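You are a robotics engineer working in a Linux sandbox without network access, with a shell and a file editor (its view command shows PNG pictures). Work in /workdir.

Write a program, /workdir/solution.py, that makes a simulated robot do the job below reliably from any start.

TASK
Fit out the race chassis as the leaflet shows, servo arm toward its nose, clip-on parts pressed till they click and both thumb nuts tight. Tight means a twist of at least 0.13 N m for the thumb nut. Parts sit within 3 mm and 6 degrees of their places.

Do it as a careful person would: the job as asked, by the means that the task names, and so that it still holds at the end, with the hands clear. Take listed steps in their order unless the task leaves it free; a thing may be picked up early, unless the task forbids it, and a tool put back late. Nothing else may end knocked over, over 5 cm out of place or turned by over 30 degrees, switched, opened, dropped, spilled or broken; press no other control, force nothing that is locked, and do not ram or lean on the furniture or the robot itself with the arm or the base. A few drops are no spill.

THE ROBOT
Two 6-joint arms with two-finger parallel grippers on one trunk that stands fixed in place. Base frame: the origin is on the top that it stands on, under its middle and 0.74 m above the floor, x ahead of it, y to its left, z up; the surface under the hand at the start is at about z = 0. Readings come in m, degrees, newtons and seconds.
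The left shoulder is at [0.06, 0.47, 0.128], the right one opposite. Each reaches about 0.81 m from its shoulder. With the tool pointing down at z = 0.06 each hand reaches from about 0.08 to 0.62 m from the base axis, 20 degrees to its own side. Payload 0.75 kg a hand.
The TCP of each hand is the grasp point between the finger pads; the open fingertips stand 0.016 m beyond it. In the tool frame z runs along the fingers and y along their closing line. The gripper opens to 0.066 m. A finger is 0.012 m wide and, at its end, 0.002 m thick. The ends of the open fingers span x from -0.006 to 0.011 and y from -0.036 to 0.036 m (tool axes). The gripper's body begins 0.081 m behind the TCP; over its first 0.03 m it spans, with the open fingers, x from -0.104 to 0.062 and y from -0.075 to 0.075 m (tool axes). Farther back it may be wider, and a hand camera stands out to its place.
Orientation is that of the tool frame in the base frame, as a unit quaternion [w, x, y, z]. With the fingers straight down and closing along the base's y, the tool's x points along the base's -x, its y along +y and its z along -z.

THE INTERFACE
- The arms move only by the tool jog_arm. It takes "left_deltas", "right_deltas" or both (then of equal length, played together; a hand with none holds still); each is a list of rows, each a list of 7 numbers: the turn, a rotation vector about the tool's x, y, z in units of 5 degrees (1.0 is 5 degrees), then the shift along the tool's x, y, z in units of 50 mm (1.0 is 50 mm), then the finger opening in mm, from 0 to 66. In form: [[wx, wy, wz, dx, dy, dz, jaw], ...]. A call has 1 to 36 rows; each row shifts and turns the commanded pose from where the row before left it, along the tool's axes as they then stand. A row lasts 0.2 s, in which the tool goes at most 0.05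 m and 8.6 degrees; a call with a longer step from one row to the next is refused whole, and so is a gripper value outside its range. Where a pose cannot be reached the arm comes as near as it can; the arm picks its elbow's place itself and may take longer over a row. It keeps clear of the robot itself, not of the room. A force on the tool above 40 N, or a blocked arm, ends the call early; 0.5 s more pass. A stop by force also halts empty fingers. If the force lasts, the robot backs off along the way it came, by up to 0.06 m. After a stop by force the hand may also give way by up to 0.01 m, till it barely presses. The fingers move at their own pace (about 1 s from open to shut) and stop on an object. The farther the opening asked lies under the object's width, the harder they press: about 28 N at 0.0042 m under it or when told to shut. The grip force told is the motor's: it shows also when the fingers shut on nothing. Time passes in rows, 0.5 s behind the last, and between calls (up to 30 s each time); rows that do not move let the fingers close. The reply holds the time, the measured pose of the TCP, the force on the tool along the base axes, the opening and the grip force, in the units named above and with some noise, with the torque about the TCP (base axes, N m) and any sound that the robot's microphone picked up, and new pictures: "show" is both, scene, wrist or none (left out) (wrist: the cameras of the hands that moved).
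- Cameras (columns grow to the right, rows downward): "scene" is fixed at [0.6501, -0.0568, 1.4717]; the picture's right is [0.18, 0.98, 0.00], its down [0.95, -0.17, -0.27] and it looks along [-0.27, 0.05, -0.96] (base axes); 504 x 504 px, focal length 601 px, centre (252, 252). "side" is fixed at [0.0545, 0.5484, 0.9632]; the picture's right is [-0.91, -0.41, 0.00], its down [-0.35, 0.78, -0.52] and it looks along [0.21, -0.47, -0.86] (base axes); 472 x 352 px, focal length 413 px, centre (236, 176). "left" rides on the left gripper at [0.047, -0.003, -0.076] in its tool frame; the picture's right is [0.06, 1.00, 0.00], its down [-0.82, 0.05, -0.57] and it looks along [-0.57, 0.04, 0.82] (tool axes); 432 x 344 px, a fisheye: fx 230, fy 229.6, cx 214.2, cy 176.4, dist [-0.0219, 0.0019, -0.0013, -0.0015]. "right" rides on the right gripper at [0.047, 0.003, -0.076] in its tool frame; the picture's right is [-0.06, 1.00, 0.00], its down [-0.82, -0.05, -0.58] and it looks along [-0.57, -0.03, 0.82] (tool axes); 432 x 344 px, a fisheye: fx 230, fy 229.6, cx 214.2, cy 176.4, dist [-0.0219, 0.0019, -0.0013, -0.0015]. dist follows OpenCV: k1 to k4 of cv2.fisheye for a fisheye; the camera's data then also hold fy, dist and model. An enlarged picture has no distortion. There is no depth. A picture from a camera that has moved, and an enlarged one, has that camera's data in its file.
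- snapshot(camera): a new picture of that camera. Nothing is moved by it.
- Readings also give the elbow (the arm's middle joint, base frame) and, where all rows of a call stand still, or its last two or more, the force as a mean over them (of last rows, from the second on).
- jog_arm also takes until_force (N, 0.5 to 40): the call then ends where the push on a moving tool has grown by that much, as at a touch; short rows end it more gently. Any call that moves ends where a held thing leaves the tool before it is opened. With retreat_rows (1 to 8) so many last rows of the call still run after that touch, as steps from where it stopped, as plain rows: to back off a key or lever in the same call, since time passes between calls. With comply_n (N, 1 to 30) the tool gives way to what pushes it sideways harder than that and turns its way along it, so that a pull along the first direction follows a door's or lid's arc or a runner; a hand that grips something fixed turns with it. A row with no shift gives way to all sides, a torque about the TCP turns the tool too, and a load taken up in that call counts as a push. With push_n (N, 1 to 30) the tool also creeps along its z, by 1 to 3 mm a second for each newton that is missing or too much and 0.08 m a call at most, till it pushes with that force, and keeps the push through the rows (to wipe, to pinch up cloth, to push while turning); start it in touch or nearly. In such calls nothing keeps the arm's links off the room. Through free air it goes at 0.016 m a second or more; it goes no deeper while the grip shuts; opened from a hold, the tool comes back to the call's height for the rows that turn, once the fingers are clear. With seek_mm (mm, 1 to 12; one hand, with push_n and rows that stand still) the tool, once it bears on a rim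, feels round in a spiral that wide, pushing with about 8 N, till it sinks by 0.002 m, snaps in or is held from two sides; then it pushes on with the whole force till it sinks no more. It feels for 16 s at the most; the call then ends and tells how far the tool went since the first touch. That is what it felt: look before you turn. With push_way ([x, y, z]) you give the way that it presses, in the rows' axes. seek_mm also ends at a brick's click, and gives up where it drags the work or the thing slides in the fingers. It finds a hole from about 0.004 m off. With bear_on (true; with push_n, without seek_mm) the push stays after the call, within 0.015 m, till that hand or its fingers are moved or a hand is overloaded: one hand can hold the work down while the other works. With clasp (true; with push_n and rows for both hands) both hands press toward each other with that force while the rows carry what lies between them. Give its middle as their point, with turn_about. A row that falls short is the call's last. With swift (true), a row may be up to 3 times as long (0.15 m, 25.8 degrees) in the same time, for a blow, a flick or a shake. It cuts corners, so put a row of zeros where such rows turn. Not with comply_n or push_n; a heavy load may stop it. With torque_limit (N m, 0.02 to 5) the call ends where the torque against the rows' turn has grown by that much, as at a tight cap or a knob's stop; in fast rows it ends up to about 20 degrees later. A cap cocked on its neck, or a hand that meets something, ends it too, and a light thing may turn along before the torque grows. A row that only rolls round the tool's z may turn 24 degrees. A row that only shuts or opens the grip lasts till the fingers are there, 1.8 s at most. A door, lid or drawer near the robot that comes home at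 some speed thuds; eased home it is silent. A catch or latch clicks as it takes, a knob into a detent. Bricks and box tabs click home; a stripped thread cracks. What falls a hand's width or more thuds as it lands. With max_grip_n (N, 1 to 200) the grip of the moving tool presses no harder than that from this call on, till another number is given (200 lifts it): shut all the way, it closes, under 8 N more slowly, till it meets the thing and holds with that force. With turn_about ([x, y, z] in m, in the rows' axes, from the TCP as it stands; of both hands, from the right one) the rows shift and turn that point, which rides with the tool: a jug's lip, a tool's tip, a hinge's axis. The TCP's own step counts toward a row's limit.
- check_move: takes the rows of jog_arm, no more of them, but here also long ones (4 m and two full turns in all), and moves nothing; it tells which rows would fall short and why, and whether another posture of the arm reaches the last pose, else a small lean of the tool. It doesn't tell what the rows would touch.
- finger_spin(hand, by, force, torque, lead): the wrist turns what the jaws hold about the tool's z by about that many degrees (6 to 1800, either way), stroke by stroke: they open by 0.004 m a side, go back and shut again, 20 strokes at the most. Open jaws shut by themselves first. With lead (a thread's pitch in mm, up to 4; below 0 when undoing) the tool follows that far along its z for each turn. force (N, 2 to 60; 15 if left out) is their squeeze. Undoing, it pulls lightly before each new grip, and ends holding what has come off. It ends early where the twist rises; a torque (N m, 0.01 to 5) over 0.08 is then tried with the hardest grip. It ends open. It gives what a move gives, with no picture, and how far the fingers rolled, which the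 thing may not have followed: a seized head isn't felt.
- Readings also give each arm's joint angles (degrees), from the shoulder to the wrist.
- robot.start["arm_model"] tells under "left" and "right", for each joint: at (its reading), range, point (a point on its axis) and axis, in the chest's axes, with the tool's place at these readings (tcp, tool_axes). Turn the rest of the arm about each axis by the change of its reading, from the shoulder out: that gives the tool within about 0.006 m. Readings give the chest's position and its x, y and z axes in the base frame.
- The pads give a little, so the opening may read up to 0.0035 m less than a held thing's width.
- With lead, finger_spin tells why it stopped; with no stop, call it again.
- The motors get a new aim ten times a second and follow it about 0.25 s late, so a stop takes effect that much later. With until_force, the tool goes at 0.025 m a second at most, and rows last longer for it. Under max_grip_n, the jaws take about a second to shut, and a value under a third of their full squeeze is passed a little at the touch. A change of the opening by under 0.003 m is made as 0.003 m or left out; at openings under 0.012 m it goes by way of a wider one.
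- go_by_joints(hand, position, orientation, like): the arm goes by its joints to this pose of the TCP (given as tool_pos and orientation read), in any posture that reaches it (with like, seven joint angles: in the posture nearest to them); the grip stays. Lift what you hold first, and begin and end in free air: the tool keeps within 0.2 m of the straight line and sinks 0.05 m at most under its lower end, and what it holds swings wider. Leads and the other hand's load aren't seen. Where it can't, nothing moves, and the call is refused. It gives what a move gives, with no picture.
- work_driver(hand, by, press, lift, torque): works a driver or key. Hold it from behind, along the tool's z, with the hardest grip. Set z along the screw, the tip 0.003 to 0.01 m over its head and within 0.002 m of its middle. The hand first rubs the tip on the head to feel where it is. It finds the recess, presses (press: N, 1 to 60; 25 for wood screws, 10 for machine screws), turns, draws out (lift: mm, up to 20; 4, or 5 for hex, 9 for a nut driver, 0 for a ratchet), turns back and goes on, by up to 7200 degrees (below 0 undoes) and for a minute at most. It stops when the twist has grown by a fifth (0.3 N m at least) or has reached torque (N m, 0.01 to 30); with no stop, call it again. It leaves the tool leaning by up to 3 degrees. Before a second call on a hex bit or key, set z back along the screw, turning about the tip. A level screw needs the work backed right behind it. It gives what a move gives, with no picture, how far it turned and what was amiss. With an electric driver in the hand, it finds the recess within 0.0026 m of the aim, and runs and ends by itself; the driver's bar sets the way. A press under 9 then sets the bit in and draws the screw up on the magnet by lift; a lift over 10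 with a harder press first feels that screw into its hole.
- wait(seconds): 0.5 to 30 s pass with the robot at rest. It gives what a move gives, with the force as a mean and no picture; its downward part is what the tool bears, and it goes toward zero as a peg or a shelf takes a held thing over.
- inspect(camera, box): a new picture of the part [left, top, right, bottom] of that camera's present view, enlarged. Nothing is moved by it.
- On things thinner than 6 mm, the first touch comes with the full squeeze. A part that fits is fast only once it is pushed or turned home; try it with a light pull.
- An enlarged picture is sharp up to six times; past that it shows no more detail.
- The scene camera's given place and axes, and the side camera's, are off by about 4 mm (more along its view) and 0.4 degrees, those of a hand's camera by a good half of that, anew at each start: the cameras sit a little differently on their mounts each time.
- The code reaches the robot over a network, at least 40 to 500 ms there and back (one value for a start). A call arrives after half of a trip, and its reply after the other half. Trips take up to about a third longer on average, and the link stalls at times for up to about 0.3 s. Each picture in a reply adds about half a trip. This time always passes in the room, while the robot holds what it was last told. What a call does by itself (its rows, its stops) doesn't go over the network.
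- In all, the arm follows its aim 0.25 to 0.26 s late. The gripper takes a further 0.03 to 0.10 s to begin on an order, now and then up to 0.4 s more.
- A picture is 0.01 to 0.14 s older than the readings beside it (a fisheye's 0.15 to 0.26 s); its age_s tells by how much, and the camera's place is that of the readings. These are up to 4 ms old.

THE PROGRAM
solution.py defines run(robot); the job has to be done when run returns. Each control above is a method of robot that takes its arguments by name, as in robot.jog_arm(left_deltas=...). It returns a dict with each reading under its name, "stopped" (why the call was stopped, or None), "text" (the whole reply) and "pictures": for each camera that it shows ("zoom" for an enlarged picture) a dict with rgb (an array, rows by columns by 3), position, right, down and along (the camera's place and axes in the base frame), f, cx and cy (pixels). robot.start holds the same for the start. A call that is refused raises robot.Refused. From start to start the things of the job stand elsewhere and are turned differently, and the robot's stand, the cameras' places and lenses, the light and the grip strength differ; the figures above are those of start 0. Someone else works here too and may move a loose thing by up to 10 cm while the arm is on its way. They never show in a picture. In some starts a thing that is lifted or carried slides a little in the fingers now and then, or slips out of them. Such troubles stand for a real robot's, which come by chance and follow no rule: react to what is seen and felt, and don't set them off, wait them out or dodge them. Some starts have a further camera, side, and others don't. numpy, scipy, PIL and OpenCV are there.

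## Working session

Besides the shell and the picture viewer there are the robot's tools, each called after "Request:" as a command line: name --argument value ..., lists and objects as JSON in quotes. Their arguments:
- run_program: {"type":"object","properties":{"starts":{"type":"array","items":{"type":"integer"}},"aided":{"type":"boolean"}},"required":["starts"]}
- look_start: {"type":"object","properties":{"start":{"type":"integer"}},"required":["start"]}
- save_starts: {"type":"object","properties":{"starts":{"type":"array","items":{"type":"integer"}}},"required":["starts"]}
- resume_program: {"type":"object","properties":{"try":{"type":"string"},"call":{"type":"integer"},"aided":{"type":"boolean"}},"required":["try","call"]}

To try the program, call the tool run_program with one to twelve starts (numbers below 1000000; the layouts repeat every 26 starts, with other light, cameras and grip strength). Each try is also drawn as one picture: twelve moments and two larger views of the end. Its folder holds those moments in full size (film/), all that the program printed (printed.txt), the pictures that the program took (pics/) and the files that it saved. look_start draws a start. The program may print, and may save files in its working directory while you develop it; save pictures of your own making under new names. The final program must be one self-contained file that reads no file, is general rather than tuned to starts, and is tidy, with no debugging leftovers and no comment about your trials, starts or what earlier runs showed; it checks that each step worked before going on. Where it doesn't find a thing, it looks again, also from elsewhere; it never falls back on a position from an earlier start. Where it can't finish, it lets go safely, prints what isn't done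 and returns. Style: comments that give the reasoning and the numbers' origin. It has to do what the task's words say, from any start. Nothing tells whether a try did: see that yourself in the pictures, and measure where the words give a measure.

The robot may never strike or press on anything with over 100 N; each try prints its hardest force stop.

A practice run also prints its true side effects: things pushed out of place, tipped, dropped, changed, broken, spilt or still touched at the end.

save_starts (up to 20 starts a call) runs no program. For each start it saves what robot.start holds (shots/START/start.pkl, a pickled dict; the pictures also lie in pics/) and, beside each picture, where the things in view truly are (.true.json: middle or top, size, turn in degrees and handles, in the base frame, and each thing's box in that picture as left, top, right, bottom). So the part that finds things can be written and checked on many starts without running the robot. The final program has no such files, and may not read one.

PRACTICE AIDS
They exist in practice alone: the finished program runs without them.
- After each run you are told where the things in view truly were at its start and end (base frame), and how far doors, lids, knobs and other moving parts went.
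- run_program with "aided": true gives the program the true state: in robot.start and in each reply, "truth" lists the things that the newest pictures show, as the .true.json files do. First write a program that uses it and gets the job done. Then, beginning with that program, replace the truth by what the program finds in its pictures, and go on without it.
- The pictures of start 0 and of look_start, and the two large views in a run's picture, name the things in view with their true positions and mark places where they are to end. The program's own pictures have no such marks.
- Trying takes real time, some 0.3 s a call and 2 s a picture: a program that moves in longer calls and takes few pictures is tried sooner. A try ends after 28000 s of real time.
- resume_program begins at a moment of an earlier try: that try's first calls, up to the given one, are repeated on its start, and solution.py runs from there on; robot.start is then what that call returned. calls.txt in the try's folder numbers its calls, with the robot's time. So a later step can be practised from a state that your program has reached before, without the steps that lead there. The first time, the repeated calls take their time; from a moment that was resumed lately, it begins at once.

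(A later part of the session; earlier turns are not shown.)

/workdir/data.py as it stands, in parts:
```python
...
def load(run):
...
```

```bash
cd /workdir && cat src/a_geometry.py src/d_vision.py; cat rec.py build.py
```

```text
import collections
import contextlib
import functools
import itertools
import math

import cv2
import numpy as np
from scipy.spatial.transform import Rotation

# ----------------------------------------------------------------------------
# Poses: 4 x 4 matrices. Lengths are in mm and angles in degrees throughout.
# ----------------------------------------------------------------------------

X, Y, Z = np.eye(3)


def unit(v):
    v = np.asarray(v, float)
    return v / np.maximum(np.linalg.norm(v, axis=-1, keepdims=True), 1e-12)


def pose(rotation=None, place=(0, 0, 0)):
    T = np.eye(4)
    if rotation is not None:
        T[:3, :3] = rotation
    T[:3, 3] = place
    return T


def shift(x=0.0, y=0.0, z=0.0):
    return pose(place=(x, y, z))


def turn(vector):
    """The pose that turns about this vector by its length."""
    return pose(cv2.Rodrigues(np.radians(np.asarray(vector, float)))[0])


def turn_of(T):
    return Rotation.from_matrix(T[:3, :3]).as_rotvec(degrees=True)


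def inv(T):
    return pose(T[:3, :3].T, -T[:3, :3].T @ T[:3, 3])


def apply(T, points):
    return np.asarray(points, float) @ T[:3, :3].T + T[:3, 3]


def nudge(T, step, about):
    """T, turned by step[:3] about a point and shifted by step[3:], both in outer axes."""
    return shift(*(about + step[3:])) @ turn(step[:3]) @ shift(*-about) @ T


def gap(T, T0, point=(0, 0, 0)):
    """The step that takes T0 to T, about a point that is given in their own frame."""
    return np.r_[turn_of(T @ inv(T0)), apply(T, point) - apply(T0, point)]


def angle(a, b):
    return math.degrees(math.acos(np.clip(unit(a) @ unit(b), -1, 1)))


def wrap(degrees, period=360):
    return (degrees + period / 2) % period - period / 2


def length(v):
    return float(np.linalg.norm(v))


# ----------------------------------------------------------------------------
# Fitting shapes to pictures
# ----------------------------------------------------------------------------

class Picture:
    """An enlarged picture, and the pose of its camera in some working frame."""

    def __init__(self, data, frame):
        self.rgb, self.f, self.frame = data['rgb'], data['f'], frame
        self.centre = np.array([data['cx'], data['cy']]) - 0.5
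        self.size = self.rgb.shape[1::-1]
        self._slopes, self._nearness = {}, {}

    def project(self, points):
        local = apply(inv(self.frame), points)
        return local[..., :2] / np.maximum(local[..., 2:], 1.0) * self.f + self.centre

    def ray(self, pixel):
        pixel = np.asarray(pixel, float)
        local = np.concatenate([(pixel - self.centre) / self.f, np.ones_like(pixel[..., :1])], -1)
        return unit(local) @ self.frame[:3, :3].T

    def holds(self, pixels, margin=3):
        return ((pixels >= margin) & (pixels < np.subtract(self.size, margin + 1))).all(-1)

    def overhead(self, middle, size, grain):
        """The picture as if its camera looked straight down: size mm round a point, grain mm a pixel."""
        eye, count = self.frame[:3, 3], int(size / grain)
        centre = count / 2 + (eye - middle)[:2] * (1, -1) / grain
        plan = Picture({'rgb': np.empty((count, count, 3)), 'f': (eye[2] - middle[2]) / grain,
                        'cx': centre[0], 'cy': centre[1]}, shift(*eye) @ turn(X * 180))
        pixels = self.project(eye + 100 * plan.ray(np.stack(np.meshgrid(range(count), range(count)), -1)))
        plan.rgb = sample(self.rgb, np.clip(pixels, 0, np.subtract(self.size, 1)))
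        return plan

    def on_level(self, pixels, height):
        """The points at this height that the pixels show."""
        eye, ray = self.frame[:3, 3], self.ray(pixels)
        return eye + ray * (height - eye[2]) / np.minimum(ray[..., 2:], -0.05)

    def slopes(self, blur):
        """Colour slopes to the right and downward, in grey levels for a whole step."""
        if blur not in self._slopes:
            smooth = cv2.GaussianBlur(self.rgb.astype(np.float32), (0, 0), blur)
            gain = math.hypot(blur, 0.8) * math.sqrt(2 * math.pi) / 8
            self._slopes[blur] = [cv2.Sobel(smooth, cv2.CV_32F, dx, 1 - dx, scale=gain)
                                  for dx in (1, 0)]
        return self._slopes[blur]

    def nearness(self, kind, scale):
        """For 16 ways of leaving a face of this kind: how near each pixel is to such an edge.

        The maps are shrunk by scale, and an edge counts for about three of their pixels.
        """
        if (kind, scale) not in self._nearness:
            small = cv2.resize(self.rgb.astype(np.float32), None, None, 1 / scale, 1 / scale, cv2.INTER_AREA)
            right, down = (cv2.Sobel(small, cv2.CV_32F, dx, 1 - dx, scale=0.25) for dx in (1, 0))
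            maps = []
            for a in np.arange(16) * np.pi / 8:
                nx, ny = math.cos(a), math.sin(a)
                rise, skew = right * nx + down * ny, right * ny - down * nx
                size = np.maximum((rise ** 2).mean(2) - 3 * (skew ** 2).mean(2), 0)
                size *= np.where(rise @ LEAVING[kind] < 0, 0.03, 1)
                strength = size / (size + 22 ** 2)
                spread = [cv2.dilate(strength, np.ones((n, n))) * w for n, w in [(1, 1), (3, 0.85), (5, 0.5)]]
                maps.append(np.pad(np.max(spread, 0), 1))
            self._nearness[kind, scale] = np.array(maps)
        return self._nearness[kind, scale]


def sample(image, pixels):
    pixels = pixels.astype(np.float32)
    return cv2.remap(image, pixels[..., 0], pixels[..., 1], cv2.INTER_LINEAR)


def visible_edges(shape, T, picture, others=(), stride=1):
    """Indices of the edge samples that the picture should show; others: (shape, pose) in the way."""
    eye = apply(inv(T), picture.frame[:3, 3])
    which = np.arange(0, len(shape.point), stride)
    place, _, _, faces = shape.edge_points(eye, which)
    keep = faces & picture.holds(picture.project(apply(T, place)))
    which, place = which[keep], place[keep]
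    keep = ~shape.hides(eye, place + unit(eye - place) * 0.3)
    for other, at in others:
        to_other = inv(at) @ T
        keep[keep] = ~other.hides(apply(to_other, eye), apply(to_other, place[keep]), grow=0.6)
    return which[keep]


def project_edges(shape, T, picture, which):
    """Each sample's pixel, its outward normal there, whether it is on an outline, and its rates.

    Rates: pixels across the edge for each degree of turn about the middle and each mm of shift.
    """
    place, across, outline, _ = shape.edge_points(apply(inv(T), picture.frame[:3, 3]), which)
    place, across = apply(T, place), across @ T[:3, :3].T
    pixel = picture.project(place)
    along = unit(picture.project(place + 0.1 * shape.along[which] @ T[:3, :3].T) - pixel)
    normal = along[:, ::-1] * (1, -1)
    outward = ((picture.project(place + 0.1 * across) - pixel) * normal).sum(1)
    push = across * (np.abs(outward) / 0.1)[:, None]
    rates = np.c_[np.cross(place - apply(T, shape.middle), push) * math.radians(1), push]
    return pixel, normal * np.where(outward < 0, -1, 1)[:, None], outline, rates


class Edges:
    """The edges that a picture shows within reach (pixels) of a shape's edge samples."""

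    def __init__(self, shape, T, picture, which, reach, drift=(0, 0)):
        self.pixel, self.normal, self.outline, self.rates = project_edges(shape, T, picture, which)
        self.pixel += drift
        self.share = shape.share[which]

        blur = 0.8 if reach < 7 else 1.4 if reach < 16 else 2.2
        step = blur / 0.8 * 0.75
        offsets = np.arange(-math.ceil(reach / step) - 1, math.ceil(reach / step) + 2) * step
        line = self.pixel[:, None] + offsets[:, None] * self.normal[:, None]
        right, down = (sample(s, line) for s in picture.slopes(blur))
        nx, ny = self.normal[:, 0, None, None], self.normal[:, 1, None, None]
        rise, skew = right * nx + down * ny, right * ny - down * nx
        # Steps that run more than 30 degrees off the edge's own way belong to something else.
        size = np.sqrt(np.maximum((rise ** 2).mean(2) - 3 * (skew ** 2).mean(2), 0))
        wanted = np.array([LEAVING[c] for c in shape.colour[which]])
        wanted *= (self.outline | shape.is_mark[which])[:, None]
        size *= np.where((rise * wanted[:, None]).sum(2) < 0, 0.25, 1)
        before, size, after = size[:, :-2], size[:, 1:-1], size[:, 2:]
        peak = (size > before) & (size >= after) & picture.holds(line[:, 1:-1], 2)
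        bend = np.minimum(before + after - 2 * size, -1e-6)
        self.offset = offsets[1:-1] + np.clip((before - after) / (2 * bend), -1, 1) * step
        # Grain stays under 5 grey levels; from about 30 on a step is surely an edge.
        self.strength = peak * size ** 2 / (size ** 2 + 18 ** 2) * (size > 4)
        self.strength *= np.sqrt(size / np.maximum(size.max(1, keepdims=True), 1))

    def match(self, moved, spread):
        """Each sample's likely offset and its weight, were the samples moved so far."""
        near = self.strength * np.exp(-0.5 * ((self.offset - moved[:, None]) / spread) ** 2)
        total = near.sum(1)
        return (near * self.offset).sum(1) / (total + 1e-9), self.share * total / (total + 0.1)


class Fit:
    """A pose, how well the edges pin it down, and the share of so many samples that found an edge."""

    def __init__(self, T, information, support, count):
        self.T, self.information, self.support, self.count = T, information, support, count


def fit(shape, T, pictures, reach, doubt, others=(), stride=1, least=2.5):
    """Moves a shape from T onto the edges in the pictures, looking ever less far (reach, pixels).

    doubt: how far off T may be (3 turns, 3 shifts). Views from different postures disagree
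    by up to 1.5 mm, so each of several pictures may also drift sideways by itself.
    """
    prior, unknowns = T, 6 + 2 * len(pictures)
    drift_doubt = [(0.5 if len(pictures) > 1 else 1e-3) * p.f / length(apply(T, shape.middle) - p.frame[:3, 3])
                   for p in pictures]
    stiffness = np.diag(np.r_[doubt, np.repeat(drift_doubt, 2)] ** -2.0)
    drifts = np.zeros((len(pictures), 2))
    while True:
        sets = []
        for k, picture in enumerate(pictures):
            which = visible_edges(shape, T, picture, others, stride)
            if len(which):
                edges = Edges(shape, T, picture, which, reach, drifts[k])
                sets.append((edges, np.c_[edges.rates, np.kron(np.eye(len(pictures))[k], edges.normal)]))
        if not sets:
            return Fit(T, np.zeros((6, 6)), 0.0, 0)
        away, step = np.r_[gap(T, prior, shape.middle), drifts.ravel()], np.zeros(unknowns)
        for spread in np.geomspace(reach / 2, max(reach / 4.5, 0.7), 8):
            information, pull = np.zeros((unknowns, unknowns)), np.zeros(unknowns)
            for edges, rates in sets:
                offset, weight = edges.match(rates @ step, spread)
                # Neighbouring samples err alike, so each counts as if it were 3 spreads off.
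                weighted = rates.T * weight * stride / (3 * spread) ** 2
                information += weighted @ rates
                pull += weighted @ offset
            step = np.linalg.solve(information + stiffness, pull - stiffness @ away)
        T = nudge(T, step[:6], apply(T, shape.middle))
        drifts += step[6:].reshape(-1, 2)
        if reach <= least:
            count = sum(edges.share.sum() for edges, _ in sets)
            found = sum(edges.match(rates @ step, 0.8)[1].sum() for edges, rates in sets)
            return Fit(T, information[:6, :6], found / count, count * stride)
        reach = max(least, reach * 0.6)


def search(shape, poses, shifts, pictures, coarse, others=(), stride=2, keep=4):
    """Tries every pose with every shift; returns the best few that differ, with their scores.

    coarse: the size of a pixel (mm) at which the pictures are compared.
    """
    found = []
    for T in poses:
        total, count = np.zeros(len(shifts)), 1e-9
        for picture in pictures:
            which = visible_edges(shape, T, picture, others, stride)
            if len(which) < 5:
                continue
            pixel, normal, outline, _ = project_edges(shape, T, picture, which)
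            middle = apply(T, shape.middle)
            local = apply(inv(picture.frame), middle)
            scale = max(1, round(2 * coarse * picture.f / local[2]) / 2)
            # A shift moves the outline as a whole and makes it grow or shrink.
            grown = local[2] / apply(inv(picture.frame), middle + shifts)[:, 2]
            at = picture.project(middle + shifts) + (pixel - picture.project(middle))[:, None] * grown[:, None]
            at = ((at + 0.5) / scale + 1).astype(int)
            way = np.round(np.arctan2(normal[:, 1], normal[:, 0]) * 8 / np.pi).astype(int) % 16
            kinds = np.where(outline | shape.is_mark[which], shape.colour[which], 'any')
            for kind in set(kinds):
                maps, those = picture.nearness(kind, scale), kinds == kind
                x, y = (np.clip(at[those, :, k], 0, maps.shape[2 - k] - 1) for k in (0, 1))
                total += shape.share[which[those]] @ maps[way[those, None], y, x]
            count += shape.share[which].sum()
        found.append((total.max() / count, shift(*shifts[total.argmax()]) @ T))
    best = []
    for score, T in sorted(found, key=lambda f: -f[0]):
        if len(best) < keep and all(shape.apart(T, U) > 3 * coarse for _, U in best):
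            best.append((score, T))
    return best


def grid(*ranges):
    return np.array(list(itertools.product(*ranges)), float)


def steps(reach, step):
    return np.arange(-math.floor(reach / step), math.floor(reach / step) + 1) * step


def slide(shape, T, picture, point, reach):
    """T, swung about the camera by up to reach pixels, so that its edges best meet the picture's."""
    which = visible_edges(shape, T, picture, stride=3)
    if not len(which):
        return T
    pixel, normal, outline, _ = project_edges(shape, T, picture, which)
    shifts = grid(steps(reach, 3), steps(reach, 3))
    right, down = (sample(s, pixel[:, None] + shifts) for s in picture.slopes(2.2))
    nx, ny = normal[:, 0, None, None], normal[:, 1, None, None]
    rise, skew = right * nx + down * ny, right * ny - down * nx
    size = np.maximum((rise ** 2).mean(2) - 3 * (skew ** 2).mean(2), 0)
    wanted = np.array([LEAVING[c] for c in shape.colour[which]]) * (outline | shape.is_mark[which])[:, None]
    size *= (rise * wanted[:, None]).sum(2) >= 0
    best = shifts[(shape.share[which] @ (size / (size + 30 ** 2))).argmax()]
    eye = picture.frame[:3, 3]
    a, b = unit(point - eye), picture.ray(picture.project(point) + best)
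    return nudge(T, np.r_[unit(np.cross(a, b)) * angle(a, b), 0, 0, 0], eye)
import pickle,traceback,time
np.set_printoptions(precision=2,suppress=True,linewidth=200)
class Rec:
    def __init__(s,robot): s.r=robot;s.start=robot.start;s.Refused=robot.Refused;s.log=[('start',robot.start)];s.tag='';s.truth={};s.base=0;s.first=robot.start
    def __getattr__(s,n):
        def f(**k):
            try: r=getattr(s.r,n)(**k)
            except s.Refused as e: s.log.append((n,s.tag,k,str(e)));raise
            s.log.append((n,s.tag,k,r));return r
        return f
    def save(s): pickle.dump(s.log,open('log.pkl','wb'));pickle.dump(KEPT,open('kept.pkl','wb'))
def draw(p,shape,T,others,text,k=1.0):
    im=cv2.resize(p.rgb[...,::-1],None,fx=k,fy=k,interpolation=cv2.INTER_CUBIC)
    w=visible_edges(shape,T,p,others) if shape else []
    if len(w):
        e=Edges(shape,T,p,w,2.5);_,wt=e.match(np.zeros(len(w)),0.8);wt=wt/e.share
        for u,g in zip(e.pixel,wt):
            cv2.circle(im,tuple(int(v) for v in np.round(((u+.5)*k-.5)*16)),12,(0,255,0) if g>.5 else (255,0,255),-1,cv2.LINE_AA,4)
    im=np.ascontiguousarray(im[::-1,::-1]);cv2.putText(im,text,(3,16),0,0.55,(0,0,255),2)
    return im
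def _note(self,*w): print(f'[{len(self.R.log)-1}]',*[round(float(x),2) if isinstance(x,float) else x for x in w])
def _show(self,pictures,shape,T,others=(),tag=''):
    for i,p in enumerate(pictures):
        n=len(self.R.log)-len(pictures)+i
        cv2.imwrite(f'v{n:04d}{tag}.jpg',draw(p,shape,T,others,f'{n}'))
Job.note=_note;Job.show=_show
KEPT=[]
def _plain(x):
    if isinstance(x,Picture): return dict(rgb=x.rgb,f=x.f,cx=x.centre[0]+.5,cy=x.centre[1]+.5,frame=x.frame)
    if isinstance(x,(list,tuple)): return [_plain(v) for v in x]
    return x
def _keep(self,*a): KEPT.append([len(self.R.log)-1]+_plain(a))
Job.keep=_keep
def run(robot):
    R=Rec(robot);J=Job(R);J.R=R;t0=time.process_time()
    try: J.do()
    finally: R.save()
    print('cpu',round(time.process_time()-t0),'calls',len(R.log))
"""build.py [extras..] -> solution.py ; without extras the DEBUG lines are stripped (the final program)."""
import sys,glob
def build(extra=None):
    s='\n\n\n'.join(open(f).read().strip('\n') for f in sorted(glob.glob('/workdir/src/*.py')))+'\n'
    if not extra: s=''.join(l for l in s.splitlines(True) if '# DEBUG' not in l).replace('\n\n\n    #','\n\n    #')
    for f in extra or []: s+='\n\n'+open(f).read()
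    open('/workdir/solution.py','w').write(s)
if __name__=='__main__': build(sys.argv[1:])
```

```bash
cd /workdir && cat src/c_models.py; cat replay.py; cat lg.sh rl.py sv.py
```

```text
# ----------------------------------------------------------------------------
# The kit. All sizes were measured in enlarged hand-camera pictures, to about 0.2 mm.
# The chassis frame has its origin on the plate, in the middle of the battery's pocket, with
# y toward the nose and z up. Each part is drawn in these axes as it sits in the leaflet.
# ----------------------------------------------------------------------------

OUTLINE = 'ends sides outline'

# The way the colour (red, green, blue) changes on leaving a face of each kind.
LEAVING = {
    'any': (0, 0, 0), 'metal': (0, 0, 0), 'dark': (1, 1, 1), 'white': (-1, -1, -1),
    'plate': (-1, 0, 0), 'red': (-1, 1, 0), 'green': (3, -4, 1), 'blue': (1, 0, -1),
    'yellow': (0, -1, 1), 'purple': (-1, 2, -1), 'orange': (-1, 0, 1), 'brass': (-1, 0, 1),
}


def pocket(x, y, height, at):
    """A frame of four walls, 3 thick, with a lead-in on the inner top edge."""
    walls = []
    for s in (1, -1):
        def section(middle, half):
            return [(middle + s * (half - inward), z) for inward, z in
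                    [(0, 0), (0, height), (1.35, height), (3, height - 1.1), (3, 0)]]
        walls.append(prism(section(at[1], y / 2), at[0] - x / 2, at[0] + x / 2, 'dark', 0, OUTLINE))
        walls.append(prism(section(at[0], x / 2), at[1] - y / 2 + 3, at[1] + y / 2 - 3, 'dark', 1,
                           'sides outline'))
    return walls


def chassis_pieces():
    half = [(23.5, -142), (47.3, -82.3), (67.85, -18.8), (67.85, 18.9), (53.9, 93.2), (19, 135)]
    pieces = [prism(half + [(-x, y) for x, y in half[::-1]], -2.5, 0, 'plate', edges='high')]
    pieces += pocket(103, 54, 8, (0, 0)) + pocket(31, 41, 6, (-29, 68))
    pieces += pocket(44, 47, 6, (29, 68)) + pocket(47, 27, 12, (0, 112))
    for s in (1, -1):
        stud, peg = (60 * s, 0), (16 * s, -175.8)
        cradle = [(6.8, 0), (12.4, 4.5), (17.3, 10.5), (22.3, 10.5), (22.3, 0)]
        pieces += [
            rod(10.7, 0, 24.6, 'any', stud),
            rod(4.85, 24.6, 38.95, 'any', stud, edges='sides'),
            rod(4.85, 38.95, 39.95, 'any', stud, edges='sides high', tip=2.8),
            rod(5.3, 58.6, 67.8, 'any', peg, edges='sides'),
            rod(5.3, 67.8, 70.1, 'any', peg, edges='sides high', tip=3.3),
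            prism([(-61.85 + s * y, z) for y, z in cradle], -15, 15, 'any', axis=0),
            prism([(s * x, z) for x, z in [(26.5, 0), (26.5, 3.6), (27.85, 11.6), (27.9, 0)]],
                  -77, -46.7, 'any', axis=1),
        ]
        # Wheels, shocks and wishbones only count as being in the way.
        pieces += [
            prism(disc(86, (152, 23), 12), 87 * s, 118 * s, 'any', 0, ''),
            prism(disc(92, (-133, 25), 12), 77 * s, 124 * s, 'any', 0, ''),
            box(66, 34, -4, 26, 'any', (53 * s, 155), edges=''),
            box(60, 34, -4, 28, 'any', (48 * s, -133), edges=''),
            Solid(ring(rect(18, 18, at=(55 * s, 167)), 5), ring(rect(16, 16, at=(29 * s, 167)), 66),
                  'any', edges=''),
            Solid(ring(rect(18, 18, at=(55 * s, -151)), 5), ring(rect(16, 16, at=(29 * s, -151)), 72),
                  'any', edges=''),
        ]
    return pieces + [
        box(47.8, 33.8, 55.6, 58.6, 'dark', (0, -180.7), 0.5),                  # the wing's plate
        box(35.7, 39.8, 0, 47.6, 'dark', (0, -119.8), 1.8),                     # gearbox
        box(33.5, 41.3, 0, 29.5, 'dark', (0, 154.8), 1.7),                      # bulkhead
        prism([(-11, 20), (11, 20), (38, 71), (-38, 71)], -143.8, -139.8, 'dark', 1),
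        prism([(-10, 20), (10, 20), (39, 62.4), (-39, 62.4)], 156.1, 160.1, 'dark', 1),
        rod(51.5, -38, -30.8, 'any', (-95.9, 27), axis=0),                      # spur gear
        box(78, 22, -3, 8, 'any', (0, 186), edges=''),                          # bumper
        box(264, 360, -26, -17, 'any', (0, 10), edges=''),                      # the jig
    ]


def controller_pieces():
    rim = [box(3, 37, 18.6, 21.4, 'metal', (17 * s, 0)) for s in (1, -1)]
    rim += [box(31, 3, 18.6, 21.4, 'metal', (0, 17 * s)) for s in (1, -1)]
    stripes = [mark(rect(28.2, 1.26, at=(0, 3.02 * k)), 18.6, 'dark') for k in range(-4, 5)]
    return [box(37, 40, 0, 7.7, 'dark', rounding=0.3),
            box(37, 40, 7.7, 18.6, 'metal', rounding=0.3)] + rim + stripes


def receiver_pieces():
    sockets = [mark(rect(3.3, 3.35, at=(5 * k, -14)), 16, 'any') for k in (-1.5, -0.5, 0.5, 1.5)]
    return [box(24, 34, 0, 16, 'green', rounding=1.2, edges=OUTLINE)] + sockets


def servo_pieces():
    return [box(40, 20, 0, 36.5, 'dark', rounding=1),
            box(40.2, 20.2, 10.2, 25.4, 'purple', edges='ends'),
            box(54.2, 18, 26.5, 28.8, 'dark', rounding=0.5),
            rod(15, 36.5, 39.2, 'any', (10, 0)),
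            rod(5.9, 39.2, 42.8, 'brass', (10, 0), edges='sides low'),
            rod(5.9, 42.8, 44, 'brass', (10, 0), edges='sides high', tip=4.5),
            mark(rect(18.2, 17.2, at=(-9.1, 0)), 36.5, 'purple')]


def fan_pieces():
    screws = [mark(disc(2.2, (12 * a, 12 * b), 8), 10.9, 'any') for a in (1, -1) for b in (1, -1)]
    return [prism(rect(30, 30, 2), 0, 10.9, 'dark'), mark(disc(27.45), 10.9, 'dark'),
            mark(disc(10), 10.8, 'white')] + screws


def cover_pieces():
    return [box(37.7, 47.7, 0, 20.6, 'blue', rounding=1), mark(rect(32.5, 42.5), 0, 'any', facing=-1)]


def servo_arm_pieces():
    lever = [(5.8, 0), (3.15, 21.85), (0, 24), (-3.15, 21.85), (-5.8, 0)]
    return [rod(16, 0, 12.2, 'red', edges='sides low'), rod(16, 12.2, 13.1, 'red', tip=14),
            prism(lever, 7.2, 11, 'red'), mark(disc(2.7, (0, 19.6), 8), 11, 'any'),
            mark(disc(4.8, sides=12), 13.2, 'metal'), mark(disc(6.4, sides=16), 0, 'dark', facing=-1)]


def motor_pieces():
    def band(low, high, colour, diameter=36, edges='ends sides'):
        return rod(diameter, low, high, colour, (0, 18), 0, edges)
    rings = [band(x - 0.5, x + 0.5, 'any', 36.1, 'ends') for x in (-15.2, -12.1, 12.1, 15.2)]
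    return [band(-26.1, -19.9, 'metal'), band(-19.9, 19.5, 'dark', edges='sides'),
            band(19.5, 26.3, 'orange'), band(-38.3, -30.9, 'brass', 13.6)] + rings


def heat_sink_pieces():
    pieces = []
    for k in range(-4, 5):
        y = k * 41.9 / 8
        if abs(k) == 4:
            pieces.append(box(28, 2.1, 0, 32, 'purple', (0, y)))
        else:
            pieces.append(box(28, 2.1, 7 + math.sqrt(20 ** 2 - y * y), 32, 'purple', (0, y), edges='high'))
    for a, b in itertools.pairwise(np.radians(np.linspace(0, 180, 11))):
        arch = [(r * math.cos(t), 7 + r * math.sin(t)) for r, t in [(18.6, a), (18.6, b), (21, b), (21, a)]]
        pieces.append(prism(arch, -14, 14, 'purple', 0, 'ends outline'))
    return pieces


def battery_pieces():
    terminals = [mark(disc(5, (43.2, 15.7 * s), 12), 24.8, 'any') for s in (1, -1)]
    return [box(96, 47, 0, 24.8, 'red', rounding=1.7, edges=OUTLINE),
            mark(rect(76.4, 39, at=(-0.4, 0)), 24.8, 'white')] + terminals


def brace_pieces():
    holes = [mark(disc(6.4, (60 * s, 0), 12), 3.4, 'any') for s in (1, -1)]
    return [prism(rect(140, 18, 4.7), 0, 3.4, 'dark', edges=OUTLINE),
            box(43.2, 13.5, 2.4, 15.2, 'dark', rounding=1, edges='high sides')] + holes


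def nut_pieces():
    rib = [(8.7, -1.05, 0), (9.42, -0.45, 0), (9.42, 0.45, 0), (8.7, 1.05, 0)]
    ribs = [apply(turn(Z * 22.5 * k), rib)[:, :2] for k in range(16)]
    rim, hole = np.concatenate(ribs), disc(5.45, sides=16)
    return ([rod(17.5, 1.9, 13, 'green', edges=''), rod(14, 0, 1.9, 'green', edges='low sides')]
            + [prism(outline, 1.9, 13, 'green', edges=OUTLINE) for outline in ribs]
            + [mark(rim, 13, 'green'), mark(rim, 1.9, 'any', facing=-1),
               mark(hole, 13, 'dark'), mark(hole, 0, 'dark', facing=-1)])


def wing_pieces():
    front, rear = 13.6, -40.6
    side = [(front, 0), (front, 12.9), (-8.7, 26.9), (rear, 26.7), (rear, 11.3), (-26.5, 0)]
    walls = [([(front, 0), (front, 2.2), (-26.5, 2.2), (-26.5, 0)], 'outline sides'),
             ([(front, 0), (front, 12), (front - 2.6, 12), (front - 2.6, 0)], 'sides'),
             ([(-26.5, 0), (-26.5, 2.2), (rear, 13.5), (rear, 11.3)], 'outline sides'),
             ([(rear, 11.3), (rear, 25), (rear + 2.6, 25), (rear + 2.6, 11.3)], 'sides')]
    pieces = [prism(section, -74, 74, 'yellow', 0, edges) for section, edges in walls]
    for s in (1, -1):
        pieces += [prism(side, 74 * s, 77 * s, 'yellow', 0), prism(side, 43 * s, 46 * s, 'yellow', 0),
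                   mark(disc(6.4, (16 * s, 0), 12), 2.2, 'any')]
    return pieces


def clamp_pieces():
    holes = [mark(disc(5.6, (16 * s, 0), 16), 0, 'dark', facing=-1) for s in (1, -1)]
    return [prism(rect(52, 16, 3), 0, 14, 'blue')] + holes


def finger_pieces(jaw):
    """The fingers in the tool frame: wedges that lean in toward their thin tips at z = 16."""
    pieces = []
    for s in (1, -1):
        def section(z, back, front, inner, outer):
            near, far = s * (jaw / 2 + inner), s * (jaw / 2 + outer)
            return ring([(back, near), (front, near), (front, far), (back, far)], z)
        tip, waist = section(16, -5.5, 4.5, 0, 1.2), section(-20, -19, 11.5, 3.5, 17.3)
        knuckle, root = section(-38, -31, 27, 5, 26), section(-81, -28, 22, 5, 28)
        pieces += [Solid(tip, waist, 'dark', edges='low sides outline'),
                   Solid(waist, knuckle, 'dark', edges=''), Solid(knuckle, root, 'dark', edges='')]
    return pieces
"""replay(run, patch): runs a try's own solution.py against its log."""
import pickle,glob,os,sys
class End(Exception): pass
def replay(run,patch=None,source=None,stop=None):
    run=glob.glob(f'/workdir/runs/{run}*')[0];L=pickle.load(open(run+'/log.pkl','rb'))
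    class Refused(Exception): pass
    class Fake:
        start=L[0][1];k=0
        def __getattr__(s,n):
            def f(**kw):
                s.k+=1
                if s.k>=len(L) or (stop and s.k>stop): raise End()
                assert L[s.k][0]==n,(s.k,L[s.k][0],n)
                if isinstance(L[s.k][3],str): raise Refused(L[s.k][3])
                return L[s.k][3]
            return f
    Fake.Refused=Refused
    G={'__name__':'sol'};exec(compile(open(source or run+'/solution.py').read(),'sol','exec'),G)
    G['Rec'].save=lambda s:None
    os.makedirs('/tmp/rp',exist_ok=True);os.chdir('/tmp/rp');F=Fake()
    if patch: patch(G,F)
    try: G['run'](F)
    except End: pass
    os.chdir('/workdir');return G
#!/bin/bash
# lg.sh RUN_start from to : log lines between two calls
awk -v a=$2 -v b=$3 '{if (match($0,/^\[[0-9]+\]/)) n=substr($0,2,RLENGTH-2)+0; if (n>=a && n<=b) print}' runs/$1/printed.txt | cut -c1-${4:-170}
"""rl.py RUN from to [t]: raw log of calls"""
import pickle,sys,glob,numpy as np
np.set_printoptions(precision=2,suppress=True,linewidth=200)
L=pickle.load(open(glob.glob(f'runs/{sys.argv[1]}*')[0]+'/log.pkl','rb'))
for i in range(int(sys.argv[2]),min(len(L),int(sys.argv[3])+1)):
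    n,_,k,r=L[i]
    if isinstance(r,str): print(i,n,'REFUSED',r);continue
    if n=='inspect': continue
    h=k.get('hand') or ('left' if 'left_deltas' in k else 'right');rows=k.get(h+'_deltas',[])
    print(i,n[:3],h[0],len(rows),'jaw',round(rows[-1][6],1) if rows else '','t',round(r['clock'],1),'p',np.array(r[h+'_tool_pos'])*1e3,'q',np.delete(r[h+'_joint angles'],2),'F',np.array(r[h+'_contact_force']),'tz',r[h+'_ft_torque'][2],'w',round(r[h+'_gripper_width']*1e3,1),r[h+'_grip_force'],r.get('heard') or '',(r['stopped'] or '')[:60])
    if len(sys.argv)>4: print(r['text'])
import sys,glob,cv2
from tools import montage
run=sys.argv[1];run=sorted(glob.glob('runs/*'))[-1] if run=='-' else glob.glob(f'runs/{run}*')[0]
ids=[a for a in sys.argv[2:] if not a.startswith(('c','s'))];cols=[int(a[1:]) for a in sys.argv[2:] if a[0]=='c'] or [4];size=[int(a[1:]) for a in sys.argv[2:] if a[0]=='s'] or [None]
F=[]
for a in ids:
    lo,hi=map(int,a.split('-')) if '-' in a else (int(a),int(a))
    F+=[f for f in sorted(glob.glob(run+'/v*.jpg')) if lo<=int(f.split('/v')[-1][:4])<=hi]
montage([cv2.imread(f) for f in F],cols=cols[0],size=size[0])
```

```bash
cd /workdir; ls runs | tail -30; grep -l "no room" runs/*/calls.txt runs/*/printed.txt 2>/dev/null | head
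```

```text
014_start10
015_start10
016_start10
017_start4
018_start18
019_start18
020_start18
021_start18
022_start18
023_start18
024_start18
025_start18
026_start27
026_start28
026_start29
026_start31
026_start34
026_start36
026_start37
026_start38
026_start40
026_start50
027_start18
027_start28
028_start27
028_start28
028_start30
028_start31
028_start36
028_start37
runs/018_start18/printed.txt
```

```bash
cd /workdir && grep -n "no room" runs/018_start18/printed.txt | cut -c1-1200; grep -n "finger_spin" runs/*/calls.txt | cut -c1-250 | head -20
```

```text
219:['fingers rolled: 244.0', 'strokes: 5', 'stopped: the arm has no room for the strokes']
221:['fingers rolled: 13.0', 'strokes: 3', 'stopped: the arm has no room for the strokes']
240:['fingers rolled: 163.0', 'strokes: 5', 'stopped: the arm has no room for the strokes']
242:['fingers rolled: 73.0', 'strokes: 4', 'stopped: the arm has no room for the strokes']
runs/018_start18/calls.txt:457:457 971.0 s finger_spin
runs/018_start18/calls.txt:458:458 997.8 s finger_spin
runs/018_start18/calls.txt:497:497 1100.4 s finger_spin
runs/018_start18/calls.txt:498:498 1134.0 s finger_spin
```

```bash
cd /workdir && grep -n "stroke\|nut" runs/027_start18/printed.txt | cut -c1-260 | tail -42
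```

```text
31:[89] identify ['nut'] nut 0.56 [461.29 236.45  13.65] 0.92
43:[113] identify ['nut'] nut 0.55 [436.66 321.97  13.35] 0.92
255:[498] plan nut left seat 0.01 lean 0.0 pad [0. 0. 7.] w 18.6 ground 1.04 tilts 0.92 0.31
271:[547] nut 0.61 [ 0.04  0.   -0.68  0.16 -0.5   5.58]
272:[568] stroke 0.03 [-0.03  0.02  0.01  0.04  0.02  0.02  0.   -0.01  0.01  0.01  0.05 -0.03  0.02  0.03] 17.4 
273:[574] nut 0.57 [-0.03  0.02 10.59  0.45 -0.83  4.58]
274:[592] stroke 0.03 [ 0.05 -0.04  0.   -0.05  0.03 -0.01 -0.01 -0.01 -0.01 -0.02 -0.03 -0.02  0.02 -0.05] 17.8 
275:[598] nut 0.61 [-0.02 -0.02  7.96 -0.39  0.34  3.62]
276:[615] stroke 0.03 [ 0.04  0.03 -0.01 -0.03  0.02  0.01 -0.04  0.01 -0.03  0.01 -0.   -0.02  0.05  0.04] 17.4 
277:[621] nut 0.62 [-0.01  0.01  5.79  0.02  0.15  3.07]
278:[640] stroke 0.03 [ 0.    0.01  0.   -0.    0.01  0.03 -0.03  0.02  0.03  0.02  0.04 -0.01 -0.03 -0.01] 17.6 
279:[646] nut 0.61 [ 0.02  0.    0.39 -0.36  0.4   2.37]
280:[663] stroke 0.03 [-0.03  0.01  0.01 -0.01  0.02  0.01  0.01  0.01 -0.01  0.02  0.01  0.   -0.02  0.02] 17.6 
281:[669] nut 0.58 [ 0.04  0.03 -1.55 -0.24  0.42  1.92]
282:[687] stroke 0.03 [-0.02 -0.01  0.04  0.05  0.05 -0.01  0.04  0.02  0.01  0.03  0.04 -0.02  0.04 -0.03] 17.4 
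283:[693] nut 0.57 [-0.02  0.09 12.82 -0.24  1.24  0.82]
284:[708] stroke 0.03 [ 0.    0.05  0.    0.02  0.01  0.04 -0.03 -0.02 -0.01 -0.01  0.07  0.15  0.2 ] 17.8 
285:[711] plan nut left seat 0.17 lean -5.0 pad [0. 0. 7.] w 18.6 ground 0.76 tilts 4.3 5.09
321:[776] nut 0.56 [ 0.05 -0.   -6.69 -0.15  1.1   6.5 ]
322:[800] stroke -0.01 [0.09 0.07 0.02 0.08 0.05 0.07 0.08 0.06 0.08 0.05 0.03 0.   0.04 0.05 0.1  0.04 0.05 0.04 0.06] 17.4 
323:[806] nut 0.51 [ 0.04 -0.01 -4.62  0.41  1.4   5.14]
324:[828] stroke -0.01 [0.05 0.05 0.03 0.03 0.05 0.02 0.06 0.05 0.07 0.07 0.07 0.03 0.04 0.03 0.03 0.06 0.1 ] 17.4 
325:[834] nut 0.55 [-0.09 -0.03  7.78  0.55  1.37  4.46]
326:[850] stroke -0.0 [0.06 0.02 0.04 0.07 0.03 0.04 0.04 0.05 0.05 0.05 0.05 0.03 0.05 0.04 0.07] 17.6 
327:[856] nut 0.52 [-0.04 -0.03  1.25  0.61  1.53  3.85]
328:[875] stroke 0.0 [ 0.04  0.01  0.04  0.01  0.02 -0.    0.04  0.04  0.02  0.    0.03  0.    0.04 -0.  ] 17.6 
329:[881] nut 0.53 [-0.03 -0.01  2.96  0.66  0.7   3.17]
330:[902] stroke -0.0 [0.05 0.08 0.03 0.01 0.08 0.06 0.04 0.04 0.05 0.04 0.05 0.07 0.05 0.06 0.05 0.05] 17.4 
331:[908] nut 0.53 [ 0.03 -0.04 -4.11  0.65  0.89  2.3 ]
332:[926] stroke 0.0 [0.05 0.05 0.07 0.05 0.04 0.05 0.06 0.05 0.01 0.04 0.03 0.02 0.06 0.03 0.05] 17.8 
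333:[932] nut 0.53 [ 0.02 -0.04 -7.29  0.67  1.01  1.77]
334:[954] stroke 0.0 [0.03 0.04 0.04 0.04 0.05 0.09 0.07 0.04 0.02 0.06 0.01 0.02 0.07 0.08 0.1  0.06 0.25] 17.4 
```

```bash
cd /workdir && python - <<'E'
import pickle,numpy as np
L=pickle.load(open('runs/018_start18/log.pkl','rb'))
for i,e in enumerate(L):
    if e[0]=='finger_spin':
        print(i,e[2]);print(L[i-1][0],{k:v for k,v in L[i-1][3].items() if 'joint' in k or 'tool_pos' in k});print(e[3]['text']);print('----')
E
```

```text
457 {'hand': 'left', 'by': 720, 'force': 20, 'torque': 0.16, 'lead': 1.5}
inspect {}
clock: 971.0
left_tool_pos: [0.2634, -0.012, 0.0829]
left_orientation: [0.012, 0.863, -0.504, -0.024]
left_contact_force: [1.8, -1.3, 1.9]
left_ft_torque: [0.14, 0.07, 0.04]
left_gripper_width: 0.018
left_grip_force: 18.1
left_joint angles: [66.0, 38.0, 0.0, 60.7, 2.8, 82.7, -174.9]
left_elbow: [0.1543, 0.258, 0.3278]
right_tool_pos: [0.2116, -0.4572, 0.2488]
right_orientation: [0.005, 0.045, 0.999, -0.022]
right_contact_force: [0.7, -0.3, 0.1]
right_ft_torque: [-0.01, 0.01, 0.0]
right_gripper_width: 0.0656
right_grip_force: 0.1
right_joint angles: [8.3, -39.3, 0.0, 119.6, -2.7, 99.6, 12.9]
right_elbow: [-0.0831, -0.491, 0.398]
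chest position: [-0.0, 0.0, 0.1281]
chest axes: [[1.0, 0.0, 0.0], [0.0, 1.0, 0.0], [0.0, 0.0, 1.0]]
fingers rolled: 244.0
strokes: 5
stopped: the arm has no room for the strokes
----
458 {'hand': 'left', 'by': 720, 'force': 20, 'torque': 0.16, 'lead': 1.5}
finger_spin {'left_tool_pos': [0.2634, -0.012, 0.0829], 'left_joint angles': [66.0, 38.0, 0.0, 60.7, 2.8, 82.7, -174.9], 'right_tool_pos': [0.2116, -0.4572, 0.2488], 'right_joint angles': [8.3, -39.3, 0.0, 119.6, -2.7, 99.6, 12.9]}
clock: 997.8
left_tool_pos: [0.2627, -0.0112, 0.0858]
left_orientation: [0.008, 0.934, -0.357, -0.027]
left_contact_force: [-2.1, 3.9, 0.6]
left_ft_torque: [-0.26, -0.15, 0.03]
left_gripper_width: 0.0178
left_grip_force: 17.8
left_joint angles: [66.1, 37.7, 0.0, 60.6, 2.9, 83.2, -156.2]
left_elbow: [0.1539, 0.259, 0.3289]
right_tool_pos: [0.2116, -0.4572, 0.2488]
right_orientation: [0.006, 0.045, 0.999, -0.022]
right_contact_force: [0.1, 0.2, 0.3]
right_ft_torque: [-0.02, 0.01, 0.0]
right_gripper_width: 0.0656
right_grip_force: 0.0
right_joint angles: [8.3, -39.4, 0.0, 119.6, -2.7, 99.6, 12.9]
right_elbow: [-0.0831, -0.491, 0.398]
chest position: [-0.0, 0.0, 0.1281]
chest axes: [[1.0, 0.0, 0.0], [0.0, 1.0, 0.0], [0.0, 0.0, 1.0]]
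fingers rolled: 13.0
strokes: 3
stopped: the arm has no room for the strokes
----
497 {'hand': 'left', 'by': 720, 'force': 20, 'torque': 0.16, 'lead': 1.5}
inspect {}
clock: 1100.4
left_tool_pos: [0.3826, -0.0107, 0.0801]
left_orientation: [0.021, 0.913, -0.407, 0.014]
left_contact_force: [-10.4, 16.4, -0.2]
left_ft_torque: [-0.27, -0.1, 0.03]
left_gripper_width: 0.0178
left_grip_force: 18.3
left_joint angles: [55.7, 50.5, 0.0, 38.2, 1.1, 88.6, -172.3]
left_elbow: [0.2121, 0.2469, 0.273]
right_tool_pos: [0.2116, -0.4572, 0.2491]
right_orientation: [0.006, 0.045, 0.999, -0.022]
right_contact_force: [-0.7, 0.2, -0.9]
right_ft_torque: [-0.03, 0.01, -0.01]
right_gripper_width: 0.0656
right_grip_force: 0.1
right_joint angles: [8.3, -39.4, 0.0, 119.6, -2.7, 99.6, 12.9]
right_elbow: [-0.0831, -0.491, 0.398]
chest position: [-0.0, 0.0, 0.1281]
chest axes: [[1.0, 0.0, 0.0], [0.0, 1.0, 0.0], [0.0, 0.0, 1.0]]
fingers rolled: 163.0
strokes: 5
stopped: the arm has no room for the strokes
----
498 {'hand': 'left', 'by': 720, 'force': 20, 'torque': 0.16, 'lead': 1.5}
finger_spin {'left_tool_pos': [0.3826, -0.0107, 0.0801], 'left_joint angles': [55.7, 50.5, 0.0, 38.2, 1.1, 88.6, -172.3], 'right_tool_pos': [0.2116, -0.4572, 0.2491], 'right_joint angles': [8.3, -39.4, 0.0, 119.6, -2.7, 99.6, 12.9]}
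clock: 1134.0
left_tool_pos: [0.3828, -0.0112, 0.0808]
left_orientation: [0.022, 0.968, -0.25, 0.012]
left_contact_force: [-3.6, 4.3, -0.3]
left_ft_torque: [-0.15, -0.11, 0.03]
left_gripper_width: 0.0178
left_grip_force: 18.1
left_joint angles: [55.8, 50.7, 0.0, 37.6, 0.9, 88.9, -153.1]
left_elbow: [0.2122, 0.2471, 0.2721]
right_tool_pos: [0.2116, -0.4572, 0.2491]
right_orientation: [0.006, 0.045, 0.999, -0.022]
right_contact_force: [-0.5, -0.6, 1.1]
right_ft_torque: [-0.01, -0.01, -0.01]
right_gripper_width: 0.0656
right_grip_force: 0.0
right_joint angles: [8.3, -39.4, 0.0, 119.6, -2.7, 99.6, 12.9]
right_elbow: [-0.0831, -0.491, 0.398]
chest position: [-0.0, 0.0, 0.1281]
chest axes: [[1.0, 0.0, 0.0], [0.0, 1.0, 0.0], [0.0, 0.0, 1.0]]
fingers rolled: 73.0
strokes: 4
stopped: the arm has no room for the strokes
----
```

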